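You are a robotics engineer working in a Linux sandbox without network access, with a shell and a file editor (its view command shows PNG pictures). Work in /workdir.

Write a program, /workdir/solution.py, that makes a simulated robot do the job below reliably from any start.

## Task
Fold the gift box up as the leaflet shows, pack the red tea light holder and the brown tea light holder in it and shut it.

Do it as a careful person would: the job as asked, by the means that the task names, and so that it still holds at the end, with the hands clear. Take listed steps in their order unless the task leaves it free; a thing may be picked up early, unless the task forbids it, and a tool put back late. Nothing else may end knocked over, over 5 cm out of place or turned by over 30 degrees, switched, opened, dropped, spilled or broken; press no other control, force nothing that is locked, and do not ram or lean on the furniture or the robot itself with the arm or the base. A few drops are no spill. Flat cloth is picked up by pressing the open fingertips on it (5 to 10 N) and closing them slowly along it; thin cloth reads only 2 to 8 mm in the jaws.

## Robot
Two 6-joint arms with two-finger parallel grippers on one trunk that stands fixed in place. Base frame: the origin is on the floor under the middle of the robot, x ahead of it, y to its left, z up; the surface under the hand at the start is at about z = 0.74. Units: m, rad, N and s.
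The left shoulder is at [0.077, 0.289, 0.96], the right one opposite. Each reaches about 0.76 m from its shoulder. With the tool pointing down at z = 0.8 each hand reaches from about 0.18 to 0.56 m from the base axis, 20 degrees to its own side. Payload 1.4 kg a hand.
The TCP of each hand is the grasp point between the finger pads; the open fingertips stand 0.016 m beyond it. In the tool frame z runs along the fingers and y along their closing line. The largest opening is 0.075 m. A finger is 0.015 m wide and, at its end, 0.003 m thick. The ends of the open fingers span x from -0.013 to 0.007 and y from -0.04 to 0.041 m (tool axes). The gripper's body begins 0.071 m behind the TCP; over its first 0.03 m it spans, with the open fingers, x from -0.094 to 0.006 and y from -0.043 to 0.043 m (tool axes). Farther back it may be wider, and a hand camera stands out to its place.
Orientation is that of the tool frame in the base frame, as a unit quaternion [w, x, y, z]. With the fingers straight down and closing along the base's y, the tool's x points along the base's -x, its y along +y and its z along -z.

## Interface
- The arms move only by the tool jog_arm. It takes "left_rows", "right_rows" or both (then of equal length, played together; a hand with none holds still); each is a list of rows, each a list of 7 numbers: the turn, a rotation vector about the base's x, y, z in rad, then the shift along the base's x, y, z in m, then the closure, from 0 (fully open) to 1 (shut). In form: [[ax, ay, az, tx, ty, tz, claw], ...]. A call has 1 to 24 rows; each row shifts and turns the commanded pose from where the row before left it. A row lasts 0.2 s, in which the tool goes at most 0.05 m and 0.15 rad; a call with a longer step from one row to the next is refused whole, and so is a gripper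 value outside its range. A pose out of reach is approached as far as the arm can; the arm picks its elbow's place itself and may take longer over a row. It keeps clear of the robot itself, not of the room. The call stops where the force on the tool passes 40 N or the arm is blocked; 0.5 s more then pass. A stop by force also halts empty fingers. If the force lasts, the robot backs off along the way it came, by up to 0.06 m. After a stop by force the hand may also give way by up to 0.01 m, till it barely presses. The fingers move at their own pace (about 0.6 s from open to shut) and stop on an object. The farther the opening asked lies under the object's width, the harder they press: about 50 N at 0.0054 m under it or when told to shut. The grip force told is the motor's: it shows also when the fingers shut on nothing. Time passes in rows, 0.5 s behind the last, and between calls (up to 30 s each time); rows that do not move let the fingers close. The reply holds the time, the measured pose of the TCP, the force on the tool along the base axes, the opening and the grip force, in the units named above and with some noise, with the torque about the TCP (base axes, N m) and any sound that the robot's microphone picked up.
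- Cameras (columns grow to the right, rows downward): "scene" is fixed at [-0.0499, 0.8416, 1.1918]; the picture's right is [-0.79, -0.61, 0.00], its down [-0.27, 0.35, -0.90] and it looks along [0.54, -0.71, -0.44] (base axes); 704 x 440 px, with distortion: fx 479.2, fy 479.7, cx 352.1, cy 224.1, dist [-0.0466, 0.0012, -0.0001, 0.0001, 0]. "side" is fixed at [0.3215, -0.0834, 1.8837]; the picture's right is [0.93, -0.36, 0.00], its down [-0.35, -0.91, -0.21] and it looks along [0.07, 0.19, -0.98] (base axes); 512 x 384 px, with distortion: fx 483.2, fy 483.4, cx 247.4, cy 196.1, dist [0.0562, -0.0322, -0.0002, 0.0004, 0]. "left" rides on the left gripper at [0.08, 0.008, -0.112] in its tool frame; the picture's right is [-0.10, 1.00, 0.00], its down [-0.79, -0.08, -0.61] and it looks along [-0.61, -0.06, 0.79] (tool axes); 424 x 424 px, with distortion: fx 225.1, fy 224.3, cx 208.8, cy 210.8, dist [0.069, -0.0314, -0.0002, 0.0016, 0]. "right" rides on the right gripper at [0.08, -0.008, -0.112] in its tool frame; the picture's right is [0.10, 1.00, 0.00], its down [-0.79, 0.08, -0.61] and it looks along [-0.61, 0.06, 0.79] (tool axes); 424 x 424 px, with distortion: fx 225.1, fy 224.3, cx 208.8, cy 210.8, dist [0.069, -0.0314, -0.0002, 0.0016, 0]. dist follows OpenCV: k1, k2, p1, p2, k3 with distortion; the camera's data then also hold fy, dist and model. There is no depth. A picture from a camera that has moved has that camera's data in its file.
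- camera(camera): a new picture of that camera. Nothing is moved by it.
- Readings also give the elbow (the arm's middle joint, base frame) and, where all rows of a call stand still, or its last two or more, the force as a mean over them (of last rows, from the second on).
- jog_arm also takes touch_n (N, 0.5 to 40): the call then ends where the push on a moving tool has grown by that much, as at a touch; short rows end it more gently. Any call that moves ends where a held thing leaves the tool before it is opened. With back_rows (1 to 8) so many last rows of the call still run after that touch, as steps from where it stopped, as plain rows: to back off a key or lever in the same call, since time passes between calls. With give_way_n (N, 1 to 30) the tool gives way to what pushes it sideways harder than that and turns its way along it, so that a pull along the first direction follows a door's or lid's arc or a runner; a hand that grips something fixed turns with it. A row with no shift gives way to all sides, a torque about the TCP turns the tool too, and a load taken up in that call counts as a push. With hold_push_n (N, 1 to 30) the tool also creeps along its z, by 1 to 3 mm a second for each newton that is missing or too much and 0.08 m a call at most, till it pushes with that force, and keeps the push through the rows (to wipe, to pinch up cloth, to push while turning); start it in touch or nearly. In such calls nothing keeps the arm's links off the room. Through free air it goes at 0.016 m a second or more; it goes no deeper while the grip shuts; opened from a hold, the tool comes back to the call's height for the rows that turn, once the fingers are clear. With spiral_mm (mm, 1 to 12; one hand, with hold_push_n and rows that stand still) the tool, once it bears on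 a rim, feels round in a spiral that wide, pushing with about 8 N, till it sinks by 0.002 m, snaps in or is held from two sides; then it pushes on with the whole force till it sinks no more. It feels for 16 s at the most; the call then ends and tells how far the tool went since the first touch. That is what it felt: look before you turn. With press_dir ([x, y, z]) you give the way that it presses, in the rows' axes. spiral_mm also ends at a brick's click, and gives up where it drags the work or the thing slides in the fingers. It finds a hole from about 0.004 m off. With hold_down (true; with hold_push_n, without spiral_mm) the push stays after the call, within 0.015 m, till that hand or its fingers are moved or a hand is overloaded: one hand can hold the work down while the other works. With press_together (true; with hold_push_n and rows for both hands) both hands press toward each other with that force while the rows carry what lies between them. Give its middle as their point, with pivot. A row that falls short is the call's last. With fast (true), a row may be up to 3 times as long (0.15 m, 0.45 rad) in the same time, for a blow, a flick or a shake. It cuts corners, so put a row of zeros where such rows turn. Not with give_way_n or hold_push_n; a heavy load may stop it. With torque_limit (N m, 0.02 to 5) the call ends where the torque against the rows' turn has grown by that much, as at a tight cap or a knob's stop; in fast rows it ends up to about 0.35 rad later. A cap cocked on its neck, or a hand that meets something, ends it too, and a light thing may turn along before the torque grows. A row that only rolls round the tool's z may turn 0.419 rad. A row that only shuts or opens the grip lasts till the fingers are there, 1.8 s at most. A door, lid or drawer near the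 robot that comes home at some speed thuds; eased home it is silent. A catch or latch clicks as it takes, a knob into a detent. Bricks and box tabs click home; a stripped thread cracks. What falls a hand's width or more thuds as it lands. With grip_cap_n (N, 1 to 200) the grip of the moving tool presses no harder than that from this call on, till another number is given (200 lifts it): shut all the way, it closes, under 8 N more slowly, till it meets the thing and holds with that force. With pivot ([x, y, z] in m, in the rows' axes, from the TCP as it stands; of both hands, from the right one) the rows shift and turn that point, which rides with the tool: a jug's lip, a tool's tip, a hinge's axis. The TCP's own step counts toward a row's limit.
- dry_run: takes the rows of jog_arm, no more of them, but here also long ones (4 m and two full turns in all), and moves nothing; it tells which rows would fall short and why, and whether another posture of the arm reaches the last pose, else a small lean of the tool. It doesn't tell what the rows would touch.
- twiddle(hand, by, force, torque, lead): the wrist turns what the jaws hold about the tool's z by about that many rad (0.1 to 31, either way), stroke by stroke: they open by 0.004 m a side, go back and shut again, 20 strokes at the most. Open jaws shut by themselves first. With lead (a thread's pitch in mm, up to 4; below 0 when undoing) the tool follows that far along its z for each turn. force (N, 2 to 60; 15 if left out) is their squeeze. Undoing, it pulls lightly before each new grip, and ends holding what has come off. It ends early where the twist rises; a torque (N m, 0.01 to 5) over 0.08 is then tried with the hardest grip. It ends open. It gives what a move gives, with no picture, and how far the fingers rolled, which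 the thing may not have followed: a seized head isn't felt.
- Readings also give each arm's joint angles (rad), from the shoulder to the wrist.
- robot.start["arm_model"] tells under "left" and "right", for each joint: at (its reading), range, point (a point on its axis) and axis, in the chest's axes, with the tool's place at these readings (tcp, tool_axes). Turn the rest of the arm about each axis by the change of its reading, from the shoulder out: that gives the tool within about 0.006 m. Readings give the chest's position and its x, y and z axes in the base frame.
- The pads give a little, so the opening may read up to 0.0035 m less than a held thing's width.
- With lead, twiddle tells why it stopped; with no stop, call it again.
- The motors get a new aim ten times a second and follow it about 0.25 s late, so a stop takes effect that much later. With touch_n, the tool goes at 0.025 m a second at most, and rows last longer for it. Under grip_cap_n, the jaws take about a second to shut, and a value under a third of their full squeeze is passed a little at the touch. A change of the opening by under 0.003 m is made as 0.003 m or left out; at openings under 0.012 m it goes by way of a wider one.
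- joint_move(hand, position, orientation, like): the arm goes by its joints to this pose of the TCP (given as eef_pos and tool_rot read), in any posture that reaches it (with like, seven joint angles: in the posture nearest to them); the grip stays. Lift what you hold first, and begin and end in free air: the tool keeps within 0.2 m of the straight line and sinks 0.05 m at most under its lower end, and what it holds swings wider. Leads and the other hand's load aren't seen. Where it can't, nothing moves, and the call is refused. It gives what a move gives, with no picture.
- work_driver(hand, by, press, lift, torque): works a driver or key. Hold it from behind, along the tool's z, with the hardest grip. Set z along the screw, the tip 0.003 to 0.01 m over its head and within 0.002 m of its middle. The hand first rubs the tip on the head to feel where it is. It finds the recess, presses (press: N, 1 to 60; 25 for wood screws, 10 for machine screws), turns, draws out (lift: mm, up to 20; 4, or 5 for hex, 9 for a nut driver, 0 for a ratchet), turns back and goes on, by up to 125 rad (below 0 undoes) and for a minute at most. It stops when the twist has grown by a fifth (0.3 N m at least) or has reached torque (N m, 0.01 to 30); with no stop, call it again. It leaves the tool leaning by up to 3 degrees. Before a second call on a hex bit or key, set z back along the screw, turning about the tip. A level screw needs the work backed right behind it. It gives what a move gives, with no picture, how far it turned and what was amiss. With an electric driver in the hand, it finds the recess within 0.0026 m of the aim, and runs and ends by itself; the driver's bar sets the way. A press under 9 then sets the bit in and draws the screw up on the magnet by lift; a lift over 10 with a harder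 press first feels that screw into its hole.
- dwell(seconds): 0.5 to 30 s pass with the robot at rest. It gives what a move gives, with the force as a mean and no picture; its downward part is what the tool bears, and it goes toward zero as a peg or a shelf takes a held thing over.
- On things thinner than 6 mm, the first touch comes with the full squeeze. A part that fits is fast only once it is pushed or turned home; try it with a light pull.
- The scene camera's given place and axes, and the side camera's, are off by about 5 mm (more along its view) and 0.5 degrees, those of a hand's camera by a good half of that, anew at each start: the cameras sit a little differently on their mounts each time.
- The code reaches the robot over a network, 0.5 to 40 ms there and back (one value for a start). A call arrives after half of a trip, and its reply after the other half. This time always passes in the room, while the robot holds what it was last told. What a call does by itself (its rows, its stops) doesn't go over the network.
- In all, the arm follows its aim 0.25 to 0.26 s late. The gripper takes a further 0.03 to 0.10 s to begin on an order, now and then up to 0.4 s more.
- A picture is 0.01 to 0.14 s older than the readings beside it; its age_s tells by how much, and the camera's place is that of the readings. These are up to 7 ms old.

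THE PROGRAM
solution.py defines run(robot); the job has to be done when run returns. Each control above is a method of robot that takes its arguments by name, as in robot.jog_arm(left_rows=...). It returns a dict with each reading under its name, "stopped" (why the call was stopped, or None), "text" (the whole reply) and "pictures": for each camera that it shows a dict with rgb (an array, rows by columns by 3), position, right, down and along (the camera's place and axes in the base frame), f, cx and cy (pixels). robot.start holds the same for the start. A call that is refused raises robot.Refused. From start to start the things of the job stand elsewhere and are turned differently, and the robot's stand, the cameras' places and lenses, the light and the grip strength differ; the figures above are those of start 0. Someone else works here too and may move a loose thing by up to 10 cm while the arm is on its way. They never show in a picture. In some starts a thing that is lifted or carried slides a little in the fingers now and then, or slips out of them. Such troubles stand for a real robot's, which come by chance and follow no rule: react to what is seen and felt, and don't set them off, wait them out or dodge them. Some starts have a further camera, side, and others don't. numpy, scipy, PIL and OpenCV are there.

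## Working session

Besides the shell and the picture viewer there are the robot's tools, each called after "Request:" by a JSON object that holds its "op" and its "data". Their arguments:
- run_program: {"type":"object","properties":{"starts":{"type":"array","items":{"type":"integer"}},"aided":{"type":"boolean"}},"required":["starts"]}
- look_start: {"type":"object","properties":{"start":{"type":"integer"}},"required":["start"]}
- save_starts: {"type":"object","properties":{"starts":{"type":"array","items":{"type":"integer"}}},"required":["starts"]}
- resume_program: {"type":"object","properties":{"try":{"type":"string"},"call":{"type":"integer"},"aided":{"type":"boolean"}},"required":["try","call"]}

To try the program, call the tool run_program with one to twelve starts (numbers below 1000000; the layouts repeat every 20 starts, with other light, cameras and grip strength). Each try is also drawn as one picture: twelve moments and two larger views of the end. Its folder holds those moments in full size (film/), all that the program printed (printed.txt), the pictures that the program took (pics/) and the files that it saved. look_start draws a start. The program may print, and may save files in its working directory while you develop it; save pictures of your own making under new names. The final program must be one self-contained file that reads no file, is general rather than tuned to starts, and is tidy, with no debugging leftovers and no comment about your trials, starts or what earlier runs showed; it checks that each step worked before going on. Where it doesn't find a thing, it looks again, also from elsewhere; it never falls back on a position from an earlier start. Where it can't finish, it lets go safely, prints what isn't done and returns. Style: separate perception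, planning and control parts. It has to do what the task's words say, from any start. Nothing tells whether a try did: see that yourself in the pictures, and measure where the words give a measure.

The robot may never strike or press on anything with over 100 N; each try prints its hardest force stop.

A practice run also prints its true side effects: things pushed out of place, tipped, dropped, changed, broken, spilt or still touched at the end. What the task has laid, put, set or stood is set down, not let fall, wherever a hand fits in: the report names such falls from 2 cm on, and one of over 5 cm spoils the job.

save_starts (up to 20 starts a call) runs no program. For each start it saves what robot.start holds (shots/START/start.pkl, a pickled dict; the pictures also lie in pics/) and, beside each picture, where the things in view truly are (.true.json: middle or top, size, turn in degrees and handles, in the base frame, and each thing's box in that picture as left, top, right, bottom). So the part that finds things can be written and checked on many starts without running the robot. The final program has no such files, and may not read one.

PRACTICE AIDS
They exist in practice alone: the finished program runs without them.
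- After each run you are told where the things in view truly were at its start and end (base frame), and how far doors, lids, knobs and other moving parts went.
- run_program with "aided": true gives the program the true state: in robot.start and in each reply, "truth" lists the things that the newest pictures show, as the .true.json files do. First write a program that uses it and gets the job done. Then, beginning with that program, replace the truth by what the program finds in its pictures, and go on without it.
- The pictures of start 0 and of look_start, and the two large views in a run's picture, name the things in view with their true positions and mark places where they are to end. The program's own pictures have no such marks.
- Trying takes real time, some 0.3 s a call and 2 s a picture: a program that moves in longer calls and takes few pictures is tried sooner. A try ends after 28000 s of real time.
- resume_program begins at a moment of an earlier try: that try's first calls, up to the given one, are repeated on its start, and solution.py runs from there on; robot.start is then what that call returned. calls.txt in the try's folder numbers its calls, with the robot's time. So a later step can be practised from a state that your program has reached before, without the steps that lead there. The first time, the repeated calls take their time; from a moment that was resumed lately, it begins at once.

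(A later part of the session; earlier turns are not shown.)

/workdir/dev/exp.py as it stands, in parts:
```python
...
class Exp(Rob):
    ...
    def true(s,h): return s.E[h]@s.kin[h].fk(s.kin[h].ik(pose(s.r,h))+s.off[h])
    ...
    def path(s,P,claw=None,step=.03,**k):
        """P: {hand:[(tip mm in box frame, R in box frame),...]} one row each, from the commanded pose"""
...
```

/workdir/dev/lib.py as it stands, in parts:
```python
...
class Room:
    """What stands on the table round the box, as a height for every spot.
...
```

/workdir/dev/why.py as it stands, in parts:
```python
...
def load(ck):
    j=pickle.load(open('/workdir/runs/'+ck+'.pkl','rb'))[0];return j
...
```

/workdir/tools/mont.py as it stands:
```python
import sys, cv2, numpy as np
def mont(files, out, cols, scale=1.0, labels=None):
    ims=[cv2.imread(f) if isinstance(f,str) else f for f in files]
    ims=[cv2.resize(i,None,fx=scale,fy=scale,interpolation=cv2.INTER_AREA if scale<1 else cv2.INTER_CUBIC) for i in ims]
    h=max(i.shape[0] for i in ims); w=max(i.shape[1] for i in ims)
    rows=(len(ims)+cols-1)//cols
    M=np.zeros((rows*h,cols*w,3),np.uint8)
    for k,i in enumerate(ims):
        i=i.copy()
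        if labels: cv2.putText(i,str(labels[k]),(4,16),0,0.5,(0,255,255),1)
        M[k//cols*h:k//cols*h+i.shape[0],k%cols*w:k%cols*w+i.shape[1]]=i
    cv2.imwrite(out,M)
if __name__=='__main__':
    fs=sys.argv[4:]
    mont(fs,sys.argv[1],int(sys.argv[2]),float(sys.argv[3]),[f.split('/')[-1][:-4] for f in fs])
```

Request:
{"op": "run_program", "data": {"starts": [200,208], "aided": true}}

```text
start 200: the program ran to its end; ended at 46 s after 21 calls; force stops 0; side effects: none; picture: runs/137_start200/film.png
truly, at the start (base frame, m): gift box middle [0.386, 0.145, 0.741], turned 23.0 degrees; tea light holder middle [0.436, -0.12, 0.749], turned 142.0 degrees; gift box inside top [0.385, 0.146, 0.743], turned 23.0 degrees; tea light holder middle [0.593, -0.068, 0.749], turned -109.0 degrees; gift box back wall middle [0.344, 0.242, 0.741], turned to -0.0 degrees (shut 90.0, open 0.0); gift box left back ear middle [0.243, 0.198, 0.741], turned to 0.0 degrees (shut 90.0, open 0.0); gift box left side middle [0.284, 0.101, 0.741], turned to 0.0 degrees (shut 90.0, open 0.0); gift box lid middle [0.304, 0.334, 0.741], turned to -0.0 degrees (shut 90.0, open 0.0); gift box right back ear middle [0.446, 0.285, 0.741], turned to 0.0 degrees (shut 90.0, open 0.0); gift box right side middle [0.487, 0.189, 0.741], turned to 0.0 degrees (shut 90.0, open 0.0); gift box left lid wing middle [0.211, 0.298, 0.741], turned to 0.0 degrees (shut 90.0, open 0.0); gift box right lid wing middle [0.395, 0.377, 0.741], turned to 0.0 degrees (shut 90.0, open 0.0); gift box front wall middle [0.427, 0.048, 0.741], turned to -0.0 degrees (shut 90.0, open 0.0); mill collar middle [0.355, -0.338, 0.748], turned -90.0 degrees; gift box left front ear middle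 [0.326, 0.003, 0.741], turned to -0.0 degrees (shut 90.0, open 0.0); gift box wall top middle [0.438, 0.023, 0.741], turned to -0.0 degrees (shut 90.0, open 0.0)
truly, at the end (base frame, m): gift box middle [0.386, 0.145, 0.741], turned 23.0 degrees; tea light holder middle [0.436, -0.12, 0.749], turned 142.0 degrees; gift box inside top [0.385, 0.146, 0.743], turned 23.0 degrees; tea light holder middle [0.593, -0.068, 0.749], turned -109.0 degrees; gift box lid flap middle [0.266, 0.423, 0.741], turned to 0.0 degrees (shut 90.0, open 0.0); pyramid post middle [0.39, 0.592, 0.8], turned -90.0 degrees; turned tree middle [0.295, 0.627, 0.765], turned -90.0 degrees; gift box lid middle [0.304, 0.334, 0.741], turned to -0.0 degrees (shut 90.0, open 0.0); pyramid post middle [0.39, 0.652, 0.8], turned -90.0 degrees; mill collar middle [0.355, -0.338, 0.748], turned -90.0 degrees; gift box left lid wing middle [0.211, 0.298, 0.741], turned to 0.0 degrees (shut 90.0, open 0.0); gift box right lid wing middle [0.395, 0.377, 0.741], turned to 0.0 degrees (shut 90.0, open 0.0); turned tree middle [0.295, 0.687, 0.765], turned -90.0 degrees; pyramid post middle [0.39, 0.712, 0.8], turned -90.0 degrees; maple band middle [0.325, -0.243, 0.746], turned -90.0 degrees; mill knob middle [0.455, -0.338, 0.75], turned -90.0 degrees
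truly, parts that move: gift box back wall turns from 90 (shut) to 0 (open) degrees: -0 at the start, -0 to -0 on the way, -0 at the end; gift box left back ear turns from 90 (shut) to 0 (open) degrees: 0 at the start, 0 to 0 on the way, 0 at the end; gift box left side turns from 90 (shut) to 0 (open) degrees: 0 at the start, 0 to 0 on the way, 0 at the end; gift box lid turns from 90 (shut) to 0 (open) degrees: -0 at the start, -0 to -0 on the way, -0 at the end; gift box right back ear turns from 90 (shut) to 0 (open) degrees: 0 at the start, 0 to 0 on the way, 0 at the end; gift box right side turns from 90 (shut) to 0 (open) degrees: 0 at the start, 0 to 0 on the way, 0 at the end; gift box left lid wing turns from 90 (shut) to 0 (open) degrees: 0 at the start, 0 to 0 on the way, 0 at the end; gift box right lid wing turns from 90 (shut) to 0 (open) degrees: 0 at the start, 0 to 0 on the way, 0 at the end

start 208: the program ran to its end; ended at 44 s after 21 calls; force stops 0; side effects: none; picture: runs/137_start208/film.png
truly, at the start (base frame, m): gift box middle [0.249, 0.188, 0.741], turned -7.0 degrees; tea light holder middle [0.288, -0.094, 0.749], turned 89.0 degrees; gift box inside top [0.25, 0.19, 0.743], turned -7.0 degrees; tea light holder middle [0.373, 0.003, 0.749], turned 103.0 degrees; mill foot middle [0.405, -0.408, 0.827], turned -90.0 degrees; gift box right back ear middle [0.372, 0.279, 0.741], turned to 0.0 degrees (shut 90.0, open 0.0); gift box right side middle [0.359, 0.175, 0.741], turned to 0.0 degrees (shut 90.0, open 0.0); gift box back wall middle [0.262, 0.293, 0.741], turned to -0.0 degrees (shut 90.0, open 0.0); gift box leaflet middle [0.531, 0.255, 0.887], turned -91.0 degrees; mill collar middle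 [0.255, -0.288, 0.748], turned -90.0 degrees; mill knob middle [0.355, -0.288, 0.75], turned -90.0 degrees; pepper mill leaflet middle [0.533, -0.408, 0.887], turned -90.0 degrees; gift box right lid wing middle [0.374, 0.384, 0.741], turned to 0.0 degrees (shut 90.0, open 0.0); gift box lid middle [0.274, 0.393, 0.741], turned to 0.0 degrees (shut 90.0, open 0.0); gift box right front ear middle [0.346, 0.068, 0.741], turned to -0.0 degrees (shut 90.0, open 0.0); gift box front wall middle [0.237, 0.083, 0.741], turned to -0.0 degrees (shut 90.0, open 0.0)
truly, at the end (base frame, m): gift box middle [0.249, 0.188, 0.741], turned -7.0 degrees; tea light holder middle [0.288, -0.094, 0.749], turned 89.0 degrees; gift box inside top [0.25, 0.19, 0.743], turned -7.0 degrees; tea light holder middle [0.373, 0.003, 0.749], turned 103.0 degrees; gift box lid flap middle [0.286, 0.488, 0.741], turned to 0.0 degrees (shut 90.0, open 0.0); pyramid post middle [0.29, 0.642, 0.8], turned -90.0 degrees; gift box lid middle [0.274, 0.393, 0.741], turned to 0.0 degrees (shut 90.0, open 0.0); gift box left lid wing middle [0.175, 0.408, 0.741], turned to 0.0 degrees (shut 90.0, open 0.0); mill barrel middle [0.39, -0.613, 0.775], turned -90.0 degrees; gift box right lid wing middle [0.374, 0.384, 0.741], turned to 0.0 degrees (shut 90.0, open 0.0); pyramid post middle [0.29, 0.702, 0.8], turned -90.0 degrees; mill foot middle [0.405, -0.408, 0.827], turned -90.0 degrees; turned tree middle [0.195, 0.677, 0.765], turned -90.0 degrees; gift box back wall middle [0.262, 0.293, 0.741], turned to -0.0 degrees (shut 90.0, open 0.0); mill collar middle [0.255, -0.288, 0.748], turned -90.0 degrees; gift box left back ear middle [0.152, 0.306, 0.741], turned to 0.0 degrees (shut 90.0, open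 0.0)
truly, parts that move: gift box right back ear turns from 90 (shut) to 0 (open) degrees: 0 at the start, 0 to 0 on the way, 0 at the end; gift box right side turns from 90 (shut) to 0 (open) degrees: 0 at the start, 0 to 0 on the way, 0 at the end; gift box back wall turns from 90 (shut) to 0 (open) degrees: -0 at the start, -0 to -0 on the way, -0 at the end; gift box right lid wing turns from 90 (shut) to 0 (open) degrees: 0 at the start, 0 to 0 on the way, 0 at the end; gift box lid turns from 90 (shut) to 0 (open) degrees: 0 at the start, 0 to 0 on the way, 0 at the end; gift box right front ear turns from 90 (shut) to 0 (open) degrees: -0 at the start, -0 to -0 on the way, -0 at the end; gift box front wall turns from 90 (shut) to 0 (open) degrees: -0 at the start, -0 to -0 on the way, -0 at the end; gift box left back ear turns from 90 (shut) to 0 (open) degrees: 0 at the start, 0 to 0 on the way, 0 at the end
```

View /workdir/runs/136_start208/film.png

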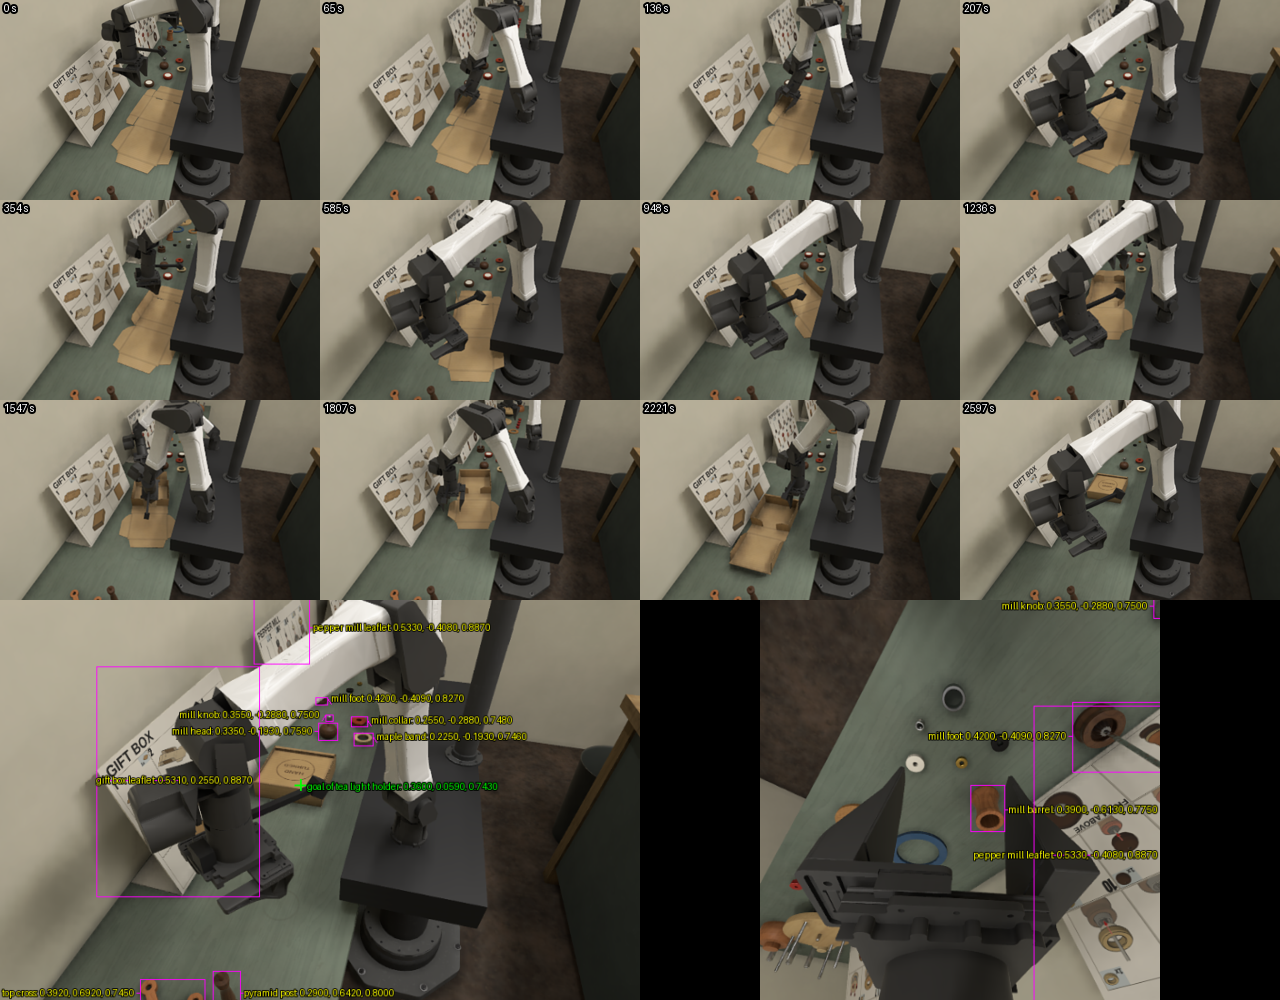

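```bash
cd /workdir && cat runs/137_start200/out.txt | cut -c1-200; cat runs/137_start208/out.txt | cut -c1-200; cat > dev/q200.py <<'E'
import sys;sys.path.insert(0,'/workdir/dev')
from harness import *
import glob
ims=[]
for s in (200,208):
    j,n,tr=pickle.load(open(glob.glob(f'/workdir/runs/137_start{s}/ck*.pkl')[0],'rb'))
    h=np.minimum(j.room.heights,250)
    im=cv2.applyColorMap(np.uint8(h),cv2.COLORMAP_TURBO)
    for H_ in j.holders.values():
        c=(H_.foot-Room.CORNER)/5; cv2.circle(im,(int(c[1]),int(c[0])),6,(255,255,255),1)
    if s==208:
        c=(np.array([405,-408,0])-Room.CORNER)/5; cv2.circle(im,(int(c[1]),int(c[0])),1,(255,255,255),-1)
        i,k=int(c[0]),int(c[1]);print(h[i-9:i+10,k-9:k+10].astype(int))
    ims.append(cv2.resize(im[::-1,::-1],None,fx=3.5,fy=3.5,interpolation=cv2.INTER_NEAREST))
cv2.imwrite('/workdir/view/rooms.png',np.vstack(ims))
E
python3 dev/q200.py
```

```text
20   look l q0.96/0.97 j[20  8 -7]  err [-3  5  1]
20   look l q0.97/0.96 j[ 2 -7  0]  err [-10   7   1]
20   look l q0.96/0.94 j[ 3  2 -1]  err [-12   6   1]
20   look l q0.93/0.93 j[-2 -2  1]  err [-13   6   1]
20   look l q0.96/0.95 j[ 0 -1 -1]  err [-13   6   1]
20   look r q0.93/0.92 j[ -6   5 -10]  err [-13   6   1]
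20   look r q0.95/0.96 j[ 3 -2  2]  err [-15   3   1]
20   look r q0.89/0.95 j[1 4 0]  err [-16   0   0]
20   look r q0.86/0.78 j[2 0 0]  err [-17  -1   0]
20   look r q0.87/0.91 j[1 1 0]  err [-17  -2   0]
20   look l q0.52/0.88 j[0 0 0]  err [ -42  127 -179]
20   look l q0.39/0.90 j[0 0 0]  err [ -42  127 -179]
20   look l q0.37/0.80 j[0 0 0]  err [ -42  127 -179]
20   look l q0.44/0.90 j[0 0 0]  err [ -42  127 -179]
20   look l q0.37/0.91 j[0 0 0]  err [ -42  127 -179]
20   look r q0.54/0.79 j[0 0 0]  err [ -42  127 -179]
20   look r q0.38/0.87 j[0 0 0]  err [ -42  127 -179]
20   look r q0.46/0.88 j[0 0 0]  err [ -42  127 -179]
20   look r q0.67/0.75 j[-48   0 -10]  err [ -72  105 -181]
20   look r q0.58/0.88 j[0 0 0]  err [ -72  105 -181]
20 survey 2 4 210.0 [ 417.8 -121.1  740. ] [ 422.6 -127.2  740. ] | r [-371.7 -520.4  263. ] F[0 0 0] f1 w75 g0 | 
20 === MARK survey t 32  (386, 145, 0, 23.0, 0)
wall 33 MB 425 clock 31.6 n 21
20   look l q0.95/0.99 j[21 24 -5]  err [-6  2  0]
20   look l q0.96/0.98 j[11 -7 -2]  err [-15   5   1]
20   look l q0.96/0.98 j[-1  0 -4]  err [-15   4   2]
20   look l q0.94/0.98 j[-1  1 -1]  err [-15   4   2]
20   look l q0.95/0.99 j[2 0 1]  err [-16   4   2]
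20   look r q0.96/0.98 j[-1  2 -8]  err [-16   3   1]
20   look r q0.00/0.00 j[0 0 0]  err [-16   3   1]
20   look l q0.48/0.87 j[0 0 0]  err [ 31 148 181]
20   look l q0.43/0.94 j[0 0 0]  err [ 31 148 181]
20   look l q0.41/0.86 j[0 0 0]  err [ 31 148 181]
20   look l q0.52/0.94 j[0 0 0]  err [ 31 148 181]
20   look l q0.41/0.94 j[0 0 0]  err [ 31 148 181]
20   look r q0.47/0.94 j[0 0 0]  err [ 31 148 181]
20   look r q0.35/0.08 j[0 0 0]  err [ 31 148 181]
20 survey 1 3 135.0 [367.2   5.8 740. ] [279.5 -95.5 740. ] | r [  79.5 -679.1  266.7] F[0 0 0] f1 w75 g0 | 
20 === MARK survey t 32  (249, 188, 0, -7.0, 0)
wall 30 MB 425 clock 32.1 n 21
[[  0   0   0   0   0   0   0   0   0   0   0   0   0   0   0   0   0   0   0]
 [  0   0   0   0   0   0   0   0   0   0   0   0   0   0   0   0   0   0   0]
 [  0   0   0   0   0   0   0   0   0   0   0   0   0   0   0   0   0   0   0]
 [  0   0   0   0   0   0   0   0  20  20 100  90  90  80   0   0   0   0   0]
 [  0   0   0   0   0   0  20  20  80  90  90  90  80  80  70  20  20   0   0]
 [  0   0   0   0   0   0  20  60  80  90  90 110  80  80  60  50  20  20   0]
 [  0   0   0   0   0  20  40  70  80  90 100  80  80  70  60  60  40  20   0]
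 [  0   0   0   0  20  20  50  60  80  80  80 100  60  70  60  50  40  20  20]
 [  0   0   0   0  20  30  50  60  70  80  50  60  60  60  60  50  40  20  20]
 [  0   0   0   0  20  40  50  60  50  50  50  60  60  60  60  50  40  20  20]
 [  0   0   0   0  20  40  50  40  40  50  50  60  60  60  50  50  40  20  20]
 [  0   0   0  10  20  30  30  40  40  50  50  50  60  50  50  40  20  20   0]
 [  0   0   0  10  20  30  30  30  40  40  50  50  50  50  40  20  20  20   0]
 [  0   0   0   0  20  20  30  30  40  40  40  50  40  40  40  20  20   0   0]
 [  0   0   0   0  20  20  30  30  30  40  40  40  40  50  20  20  20   0   0]
 [  0   0   0   0  20  20  20  30  30  30  30  30  30  20  20  20  20   0   0]
 [  0   0   0   0  20  20  20  20  30  30  30  30  20  20  20  20  20   0   0]
 [  0   0   0   0   0  20  20  20  20  20  10   0   0   0   0   0   0   0   0]
 [  0   0   0   0   0   0   0  10  10   0   0   0   0   0   0   0   0   0   0]]
```

View /workdir/view/rooms.png

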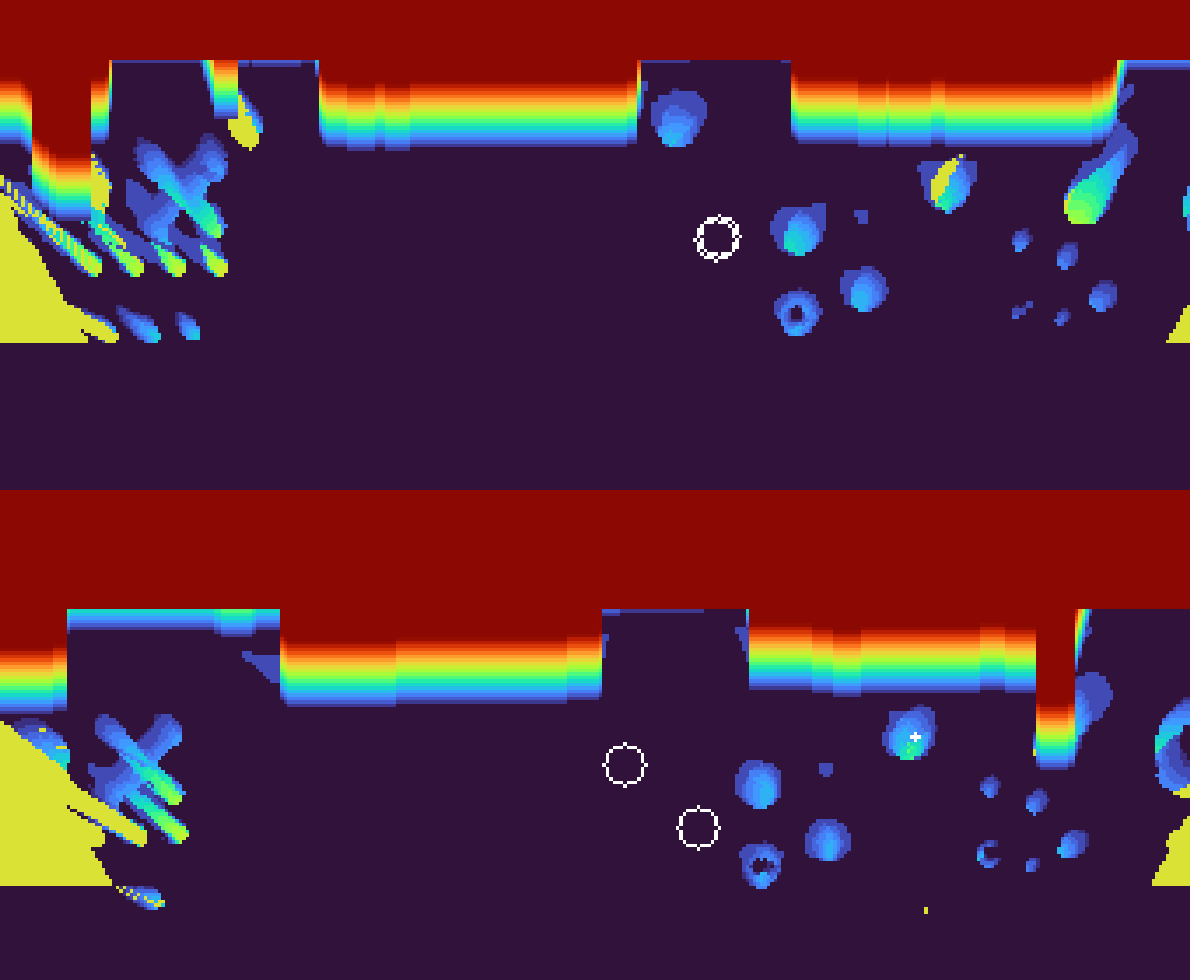

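```bash
cd /workdir && grep -l "MOVED mill" runs/*/out.txt | head -20; grep -h "MOVED mill" runs/*/out.txt | head -20; ls runs/137_start208/pics | grep png | tr '\n' ' '; sed -n '/^class View/,/^def draw_box\|^class Tracker/p' src/*.py | head -150; sed -n '/def place_view/,/def view_of/p' src/60_control.py
```

```text
runs/102_start104/out.txt
runs/102_start108/out.txt
runs/102_start128/out.txt
152 MOVED mill foot [ 2. -1.  0.] since 151
153 MOVED mill foot [ 3. -3. -6.] since 152
154 MOVED mill foot [ 0.  4. -2.] since 153
817 MOVED mill foot [ 2. -2.  0.] since 816
820 MOVED mill foot [ 1. -6. -3.] since 819
822 MOVED mill foot [0. 7. 0.] since 821
115 MOVED mill foot [ 0.  2. -1.] since 111
234 MOVED mill foot [ 2. -1.  0.] since 233
237 MOVED mill foot [ 2. -2. -4.] since 236
238 MOVED mill foot [ 0.  3. -2.] since 237
919 MOVED mill foot [ 0. -5.  0.] since 916
920 MOVED mill foot [2. 1. 0.] since 919
926 MOVED mill foot [ 0. -5. -3.] since 925
928 MOVED mill foot [1. 8. 0.] since 927
000_left.png 000_right.png 000_scene.png 000_side.png 002_right.png 005_right.png 007_right.png 010_right.png 012_right.png 015_left.png 017_left.png 020_left.png 022_left.png 025_left.png 026_scene.png class View:
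    """One picture with its lens, and the filtered images that the searches use."""

    def __init__(self, picture):
        self.data = picture
        self.rgb = picture["rgb"].astype(np.float32)
        axes = np.array([picture["right"], picture["down"], picture["along"]]).T
        self.pose = frame(Rotation.from_matrix(axes).as_matrix(), 1000 * np.array(picture["position"]))
        self.usable = np.ones(self.rgb.shape[:2], np.uint8)
        soft = cv2.GaussianBlur(self.rgb, (0, 0), 0.8)
        self.warmth = (soft[..., 0] - soft[..., 2]) / (soft[..., 0] + soft[..., 2] + 120)
        self.light = np.log(soft[..., 0] + 12)
        soft = np.log(cv2.GaussianBlur(self.rgb, (0, 0), 1.0) + 4)
        self.hue = soft[..., [0, 2]] - soft[..., [1]]
        self.redness = self.table = self.card = self.plain = self.wax = self.wood = None

    def table_colour(self):
        """Hue and lightness of the table, which is the greenest large area."""
        colours = np.dstack([self.hue, self.light])[(self.usable > 0) & (self.light > 3.7)][::7]
        colour = np.median(colours[colours[:, 0] <= np.percentile(colours[:, 0], 6)], 0)
        for _ in range(4):
            colour = np.median(colours[np.linalg.norm((colours - colour)[:, :2], axis=1) < 0.04], 0)
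        return colour

    def classify(self, table_colour):
        """Sort the pixels by how their colour differs from the table's."""
        red, blue = np.moveaxis(self.hue - table_colour[:2], -1, 0)
        self.redness, shown = red, self.usable > 0
        self.table = shown & (np.hypot(red, blue / 1.4) < 0.052)
        self.card = shown & (red > 0.17) & (red < 0.4) & (abs(blue + 0.19 + 1.25 * (red - 0.245)) < 0.085)
        self.plain = cv2.dilate(np.uint8(self.card | self.table), np.ones((5, 5), np.uint8))
        self.wax = shown & (np.hypot(red - 0.1, blue - 0.02) < 0.1) & (self.light > table_colour[2] + 0.25)
        self.wood = shown & ~self.card & (red + 0.5 * blue > 0.14) & ~self.wax

    def project(self, points):
        """Pixels of points given in the camera's frame."""
        p = self.data
        k1, k2, p1, p2, k3 = p["dist"]
        depth = np.maximum(points[..., 2], 1.0)
        x, y = points[..., 0] / depth, points[..., 1] / depth
        r = np.minimum(x * x + y * y, 2.0)
        gain = 1 + r * (k1 + r * (k2 + r * k3))
        return np.stack([p["f"] * (x * gain + 2 * p1 * x * y + p2 * (r + 2 * x * x)) + p["cx"],
                         p["fy"] * (y * gain + p1 * (r + 2 * y * y) + 2 * p2 * x * y) + p["cy"]], -1)

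    def pixels(self, points):
        """Pixels of points given in the base frame."""
        return self.project(place(inverse(self.pose), points))

    def rays(self, pixels):
        p = self.data
        lens = np.array([[p["f"], 0, p["cx"]], [0, p["fy"], p["cy"]], [0, 0, 1.0]])
        flat = cv2.undistortPoints(np.asarray(pixels, float).reshape(-1, 1, 2), lens, np.array(p["dist"], float))
        return np.c_[flat.reshape(-1, 2), np.ones(len(flat))]

    def sample(self, image, pixels, order=1, outside=0):
        return map_coordinates(image, [pixels[..., 1], pixels[..., 0]], order=order, cval=outside)

    def from_above(self, image, centre, height, cell, count):
        """An image of this view redrawn on a level square of count by count cells; rows run along y."""
        steps = (np.arange(count) - count // 2) * cell
        x, y = np.meshgrid(centre[0] + steps, centre[1] + steps)
        pixels = self.pixels(np.dstack([x, y, np.full_like(x, height)])).astype(np.float32)
        return cv2.remap(image.astype(np.float32), pixels, None, cv2.INTER_LINEAR)


class HandView(View):
    """A picture from a hand's camera, with the arm's joint readings and the camera's place on the hand."""

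    def __init__(self, picture, side, reading, hand):
        super().__init__(picture)
        self.side, self.reading = side, reading
        self.mount = self.given_mount = inverse(hand) @ self.pose

    def _hide(self, corners):
        hull = cv2.convexHull(self.project(carry(inverse(self.mount), corners)).clip(-2000, 2000).astype(np.int32))
        cv2.fillConvexPoly(self.usable, hull, 0)
        cv2.polylines(self.usable, [hull], True, 0, 10)

    def hide_own_hand(self, opening):
        for finger in (-1, 1):
            corners = [(7, 0, 16), (7, 3, 16), (-5, 0, 16), (7, 11, -20), (7, 33, -60), (7, 0, -60),
                       (-40, 0, -20), (-40, 11, -20), (-90, 0, -56), (-90, 30, -56)]
            self._hide((corners + Y * opening / 2) * [1, finger, 1])
        self._hide([(x, y, z) for x in (8, -95) for y in (-50, 50) for z in (-61, -85)])
        self.usable[int(self.project(place(inverse(self.mount), (8, 0, -75)))[1]):] = 0

    def hide_spheres(self, centres, radii):
        for centre, radius in zip(carry(inverse(self.pose), centres), radii):
            if centre[2] > radius and np.hypot(*centre[:2]) < 1.6 * centre[2]:
                size = self.data["f"] * (radius + 8) * np.linalg.norm(centre) / centre[2] ** 2
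                cv2.circle(self.usable, tuple(int(c) for c in self.project(centre)), int(size), 0, -1)


def find_fingertips(view):
    """Pixels of the two open fingers' tips, found where their dark outline ends."""
    grey, zoom, tips = cv2.GaussianBlur(view.rgb.max(2), (0, 0), 0.7), 4, []
    for finger in (-1, 1):
        tip, root = view.project(carry(inverse(view.mount), [(4, finger * 38.5, 16), (2, finger * 39.5, -5)]))
        along, (left, top) = unit(tip - root), (int(tip[0]) - 22, int(tip[1]) - 20)
        patch = cv2.resize(grey[top:top + 50, left:left + 44], None, fx=zoom, fy=zoom,
                           interpolation=cv2.INTER_CUBIC)
        level, dark = cv2.threshold(patch.astype(np.uint8), 0, 1, cv2.THRESH_BINARY_INV + cv2.THRESH_OTSU)
        level = min(level, (np.median(patch[dark > 0]) + np.percentile(patch[dark == 0], 20)) / 2)
        labels = cv2.connectedComponents((patch < level).astype(np.uint8))[1]
        if not labels[-1].any():
            return None
        rows, columns = np.nonzero(labels == np.bincount(labels[-1][labels[-1] > 0]).argmax())
        outline = (np.c_[columns, rows] + 0.5) / zoom - 0.5 + (left, top)
        reach = outline @ along
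        end = outline[reach > reach.max() - 1.5].mean(0)
        tips.append(end + along * (reach.max() - end @ along))
    return np.array(tips)


def mount_shift(view):
    """How far the camera sits from its given place on the hand; None if the tips are unclear."""
    seen = find_fingertips(view)
    if seen is None:
        return None
    tips, shift = np.array([(TIP_X, -38.5, TIP_Z), (TIP_X, 38.5, TIP_Z)]), np.zeros(3)

    def miss(s):
        return (view.project(carry(inverse(view.mount), tips - s)) - seen).ravel()

    for _ in range(4):
        slope = np.array([miss(shift + step) - miss(shift) for step in np.eye(3)]).T
        shift -= np.linalg.solve(slope.T @ slope + 0.005 * np.eye(3), slope.T @ miss(shift) + 0.005 * shift)
    return shift if abs(miss(shift)).max() < 1.5 and np.linalg.norm(shift) < 22 else None


def behind_plate(eye, points):
    """Which points the robot's own base plate hides from an eye."""
    shares = (np.array(PLATE_HEIGHTS)[:, None] - points[:, 2]) / np.maximum(eye[2] - points[:, 2], 1)
    return ((points[:, 0] + shares * (eye[0] - points[:, 0]) < PLATE_FRONT + 8) & (shares > 0) & (shares < 1)).any(0)


class Edges:
    """The edges of the box that one view should show, and how each of them should look."""

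    OUTLINE, DARK_BAND, SHADE_STEP, FLAT_CREASE, THIN_WALL = range(5)
    TRUST = np.array([1.0, 0.6, 0.4, 0.3, 0.5])
    IF_FOUND = np.array([2.0, 2.0, 1.2, 1.0, 1.5])
    IF_MISSING = np.array([-2.0, -1.0, -0.6, -0.4, -0.6])

    def __init__(self, view, poses, chosen=slice(None)):
        panel, crease = BLANK.edge_panel[chosen], BLANK.edge_crease[chosen]
        eye, axes = view.pose[:3, 3], poses[panel, :3, :3]
        middle, out = place(poses[panel], BLANK.edge_point[chosen]), rotate(axes, BLANK.edge_out[chosen])
        normal, other = axes[..., 2], poses[BLANK.parent[panel], :3, 2]
    def place_view(self, view):
        """Give a view the best pose now known for it."""
        if self.mount_shifts[view.side]:
            view.mount = frame(origin=np.median(self.mount_shifts[view.side], 0)) @ view.given_mount
        view.pose = self.tracker.camera_pose(view)

    def view(self, side):
        """A new picture from a hand's camera."""
        picture, second = self.robot.camera(camera=side)["pictures"][side], other(side)
        view = HandView(picture, side, self.reading(side), self.read_pose(side))
        shifts, colours = self.mount_shifts[side], self.table_colours[side]
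        if self.opening(side) > OPEN - 0.5 and len(shifts) < 7 and self.pose(side)[2, 3] > TABLE + 50:
            shifts += [shift for shift in [mount_shift(view)] if shift is not None]
        self.place_view(view)
        view.hide_own_hand(self.opening(side))
        if side not in self.lenses:
            self.lenses[side] = deepcopy(view)
        true = self.reading(second) + self.tracker.state[Tracker.OFFSETS[second]]
        view.hide_spheres(self.arms[second].spheres(true, self.opening(second)), SPHERE_RADII)
        if len(colours) < 5:
            colours.append(view.table_colour())
        view.classify(np.median(colours, 0))
        return view

    def view_of(self, target, sides=SIDES, **where):
```

```bash
cd /workdir && P=runs/137_start208/pics; python3 tools/mont.py view/m208.png 3 1.0 $P/002_right.png $P/005_right.png $P/007_right.png $P/010_right.png $P/012_right.png $P/000_right.png; python3 - <<'E'
import json
for t in json.load(open('/workdir/shots/8/pics/000_side.true.json')) if __import__('os').path.exists('/workdir/shots/8/pics/000_side.true.json') else []:
    print(t if isinstance(t,str) else {k:t[k] for k in t if k in('name','centre','size')})
E
ls shots | tr '\n' ' '; ls shots/8 shots/8/pics
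```

```text
time_s
things
0 1 10 11 12 13 14 15 16 17 18 19 2 3 4 5 6 7 8 9 shots/8:
pics
start.pkl

shots/8/pics:
000_left.json
000_left.png
000_left.true.json
000_right.json
000_right.png
000_right.true.json
000_scene.json
000_scene.png
000_scene.true.json
000_side.json
000_side.png
000_side.true.json
```

View /workdir/view/m208.png

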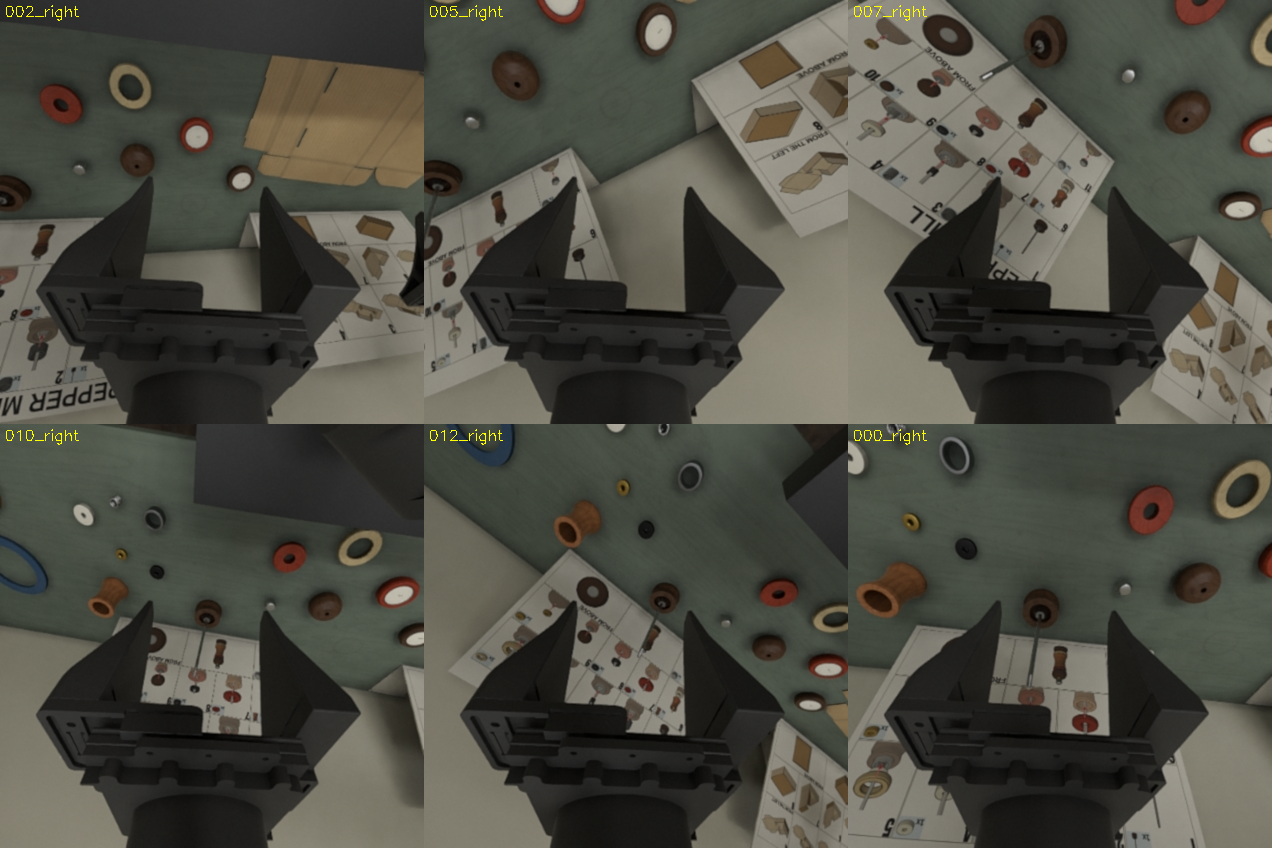

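```bash
cd /workdir && sed -n '/^class Arm/,/^def body_clearance/p' src/10_geometry.py | grep -n "def " ; sed -n '/def camera_pose/,/^    def /p' src/30_tracker.py; sed -n '/^class Holder/,/^def find_holders/p' src/40_scene.py; for d in runs/{121,126,133,137,099,102}_start*; do ls $d/ck2[0-9].pkl $d/ck1[0-9].pkl 2>/dev/null; done | tr '\n' ' '; cat dev/mental.py | head -60
```

```text
9:    def __init__(self, model, chest):
24:    def links(self, q):
31:    def pose(self, q):
34:    def joint_lines(self, q):
38:    def solve(self, pose):
64:    def margin(self, q):
69:    def leverage(self, q, point):
74:    def lead(self, q, point, force):
78:    def spheres(self, q, opening):
    def camera_pose(self, view):
        return self.hand_pose(view.side, view.reading) @ view.mount

    def _place_camera(self, state, view):
class Holder:
    """A tea light holder as one view shows it; `foot` is the middle of its underside."""

    colour: str
    foot: np.ndarray
    clarity: float


def find_holders(view, centre, reach):
runs/121_start121/ck20.pkl runs/121_start124/ck20.pkl runs/121_start127/ck20.pkl runs/121_start140/ck20.pkl runs/121_start141/ck20.pkl runs/121_start160/ck20.pkl runs/121_start161/ck20.pkl runs/121_start181/ck20.pkl runs/126_start176/ck21.pkl runs/126_start177/ck20.pkl runs/126_start178/ck20.pkl runs/126_start179/ck21.pkl runs/126_start182/ck21.pkl runs/126_start183/ck21.pkl runs/126_start184/ck20.pkl runs/126_start185/ck21.pkl runs/126_start186/ck21.pkl runs/126_start187/ck20.pkl runs/126_start188/ck20.pkl runs/126_start189/ck20.pkl runs/133_start190/ck20.pkl runs/133_start191/ck20.pkl runs/133_start192/ck21.pkl runs/133_start193/ck21.pkl runs/133_start194/ck20.pkl runs/133_start195/ck20.pkl runs/133_start196/ck20.pkl runs/133_start197/ck21.pkl runs/133_start198/ck20.pkl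 runs/133_start199/ck20.pkl runs/133_start202/ck20.pkl runs/133_start207/ck20.pkl runs/137_start200/ck20.pkl runs/137_start208/ck20.pkl runs/099_start112/ck21.pkl runs/099_start61/ck20.pkl runs/099_start66/ck20.pkl runs/099_start67/ck20.pkl runs/099_start71/ck20.pkl runs/099_start73/ck21.pkl runs/099_start79/ck21.pkl runs/099_start80/ck20.pkl runs/099_start83/ck21.pkl runs/099_start88/ck20.pkl runs/099_start93/ck20.pkl runs/099_start94/ck20.pkl runs/102_start104/ck20.pkl runs/102_start108/ck20.pkl runs/102_start124/ck20.pkl runs/102_start126/ck21.pkl runs/102_start127/ck20.pkl runs/102_start128/ck20.pkl """kinematic walk through the whole job on the 20 layouts (no physics)"""
import sys,glob,json,pickle,time,traceback; sys.path.insert(0,'/workdir/dev')
import lib; from lib import *
np.set_printoptions(precision=0,suppress=True,linewidth=200)
def layout(n):
    T={}
    for f in glob.glob(f'/workdir/shots/{n}/pics/*.true.json'):
        for t in json.load(open(f))['things']:
            if 'centre' in t: T[t['name'],tuple(t['centre'])]=t
    T=list(T.values());g=lambda k:[np.array(t['centre'])*1000 for t in T if t['name']==k]
    box=[t for t in T if t['name']=='gift box'][0]
    ref={'mill head':(335,-193),'maple band':(225,-193),'mill collar':(255,-288),'mill knob':(355,-288),'mill foot':(405,-408)}
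    d=[g(k)[0][:2]-v for k,v in ref.items() if g(k)]
    return box,g('tea light holder'),(d[0].round() if d else None),g('gift box leaflet')
LOG=[]
class FB(Body):
    def __init__(s,robot):
        s.q=None;super().__init__(robot);s.q={k:s.arms[k].solve(Body.read_pose(s,k)) for k in SIDES};s.w=dict(s.wanted_opening);s.bad=set()
        for k in SIDES:
            v=HandView(robot.start['pictures'][k],k,s.q[k],s.read_pose(k));v.hide_own_hand(75);s.lenses[k]=v
    def read_pose(s,side): return Body.read_pose(s,side) if s.q is None else s.arms[side].pose(s.q[side])
    def reading(s,side): return s.q[side]
    def opening(s,side): return max(s.w[side],2.5)
    def wait(s,t): pass
    def view(s,side): return None
    def move_together(s,paths,step=8,grip=None,slips=0):
        s.holding.update({k:v[-1] for k,v in paths.items()})
        who=[f.name for f in traceback.extract_stack() if f.name not in('move','glide','settle','move_together','servo')][-1]
        for side,aims in paths.items():
            tr,cm=s.planner.joints(side,aims);arm=s.arms[side];w=np.array([a.opening for a in aims])
            if np.isnan(cm).any(): LOG.append(f'!reach:{who}');raise Halted('reach')
            o=other(side);oc=s.arms[o].solve(s.command[o])
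            for tag,v in (('lim',arm.margin(cm).min()*100),('guard',body_clearance(arm.spheres(cm,w)).min()),('room',(s.planner.room.clearance(arm.spheres(tr,w))-SPHERE_RADII).min()),
                          ('arms',arm_clearance(arm.spheres(cm,w),s.arms[o].spheres(oc,s.w[o])).min())):
                if v<0 and (tag,who) not in s.bad: s.bad.add((tag,who));LOG.append(f'!{tag}{v:.0f}:{who}')
            s.q[side]=tr[-1];s.command[side]=arm.pose(cm[-1]);s.wanted_opening[side]=w[-1];s.w[side]=56 if w[-1]==40 else w[-1]
        s.clicks+=who=='roll_over'
class FJ(Job):
    def glance(s,side):
        s.tracker.covariance=np.eye(36)*1e-6;s.tracker.unsure=type(s.tracker.unsure)();return True
    def find_box(s): s.glance(0)
    def look(s,side): s.glance(0)
    def measure(s,name): return s.tracker.angle(name)
    def back_raised(s): return s.__dict__.get("up",0)
    def raise_back(s):
        Job.raise_back(s);s.up=1;s.tracker.expect_angles(BACK_RAISED)
    def make_front(s):
        Job.make_front(s);s.tracker.expect_angles(FRONT_LOCKED if s.rolled else FRONT_CREASED)
    def find_holder(s,c): pass
    def spot_holder(s,*a): return True
    def stroke(s,side,name,stroke,goal,hold):
        a=Job.stroke(s,side,name,stroke,goal,hold)
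        if s.bend(name)<40: s.tracker.expect_angle(name,s.tracker.angle(name)+(12 if name!='wall top' else 0),1)
        s.look(side);return a
def note(*w):
    if w[0]=='plan': LOG.append(f'{w[1][0]}{w[2]:.1f}')
    if w[0]=='slide': LOG.append(f'[{w[1][0]}>{w[3][0]:.0f},{w[3][1]:.0f},{w[4]:.0f}]')
    if w[0]=='carry': LOG.append(f'<{w[1][0]}{w[2]:.1f} p{w[3].pitch} {"box" if w[4].foot[2]>741 else w[4].foot[:2]}>')
    if w[0]=='HITCH': LOG.append(f'HITCH({w[1]})')
Tracker.observe_either=lambda s,*a,**k:s.expect_angles(FRONT_LOCKED) or True
```

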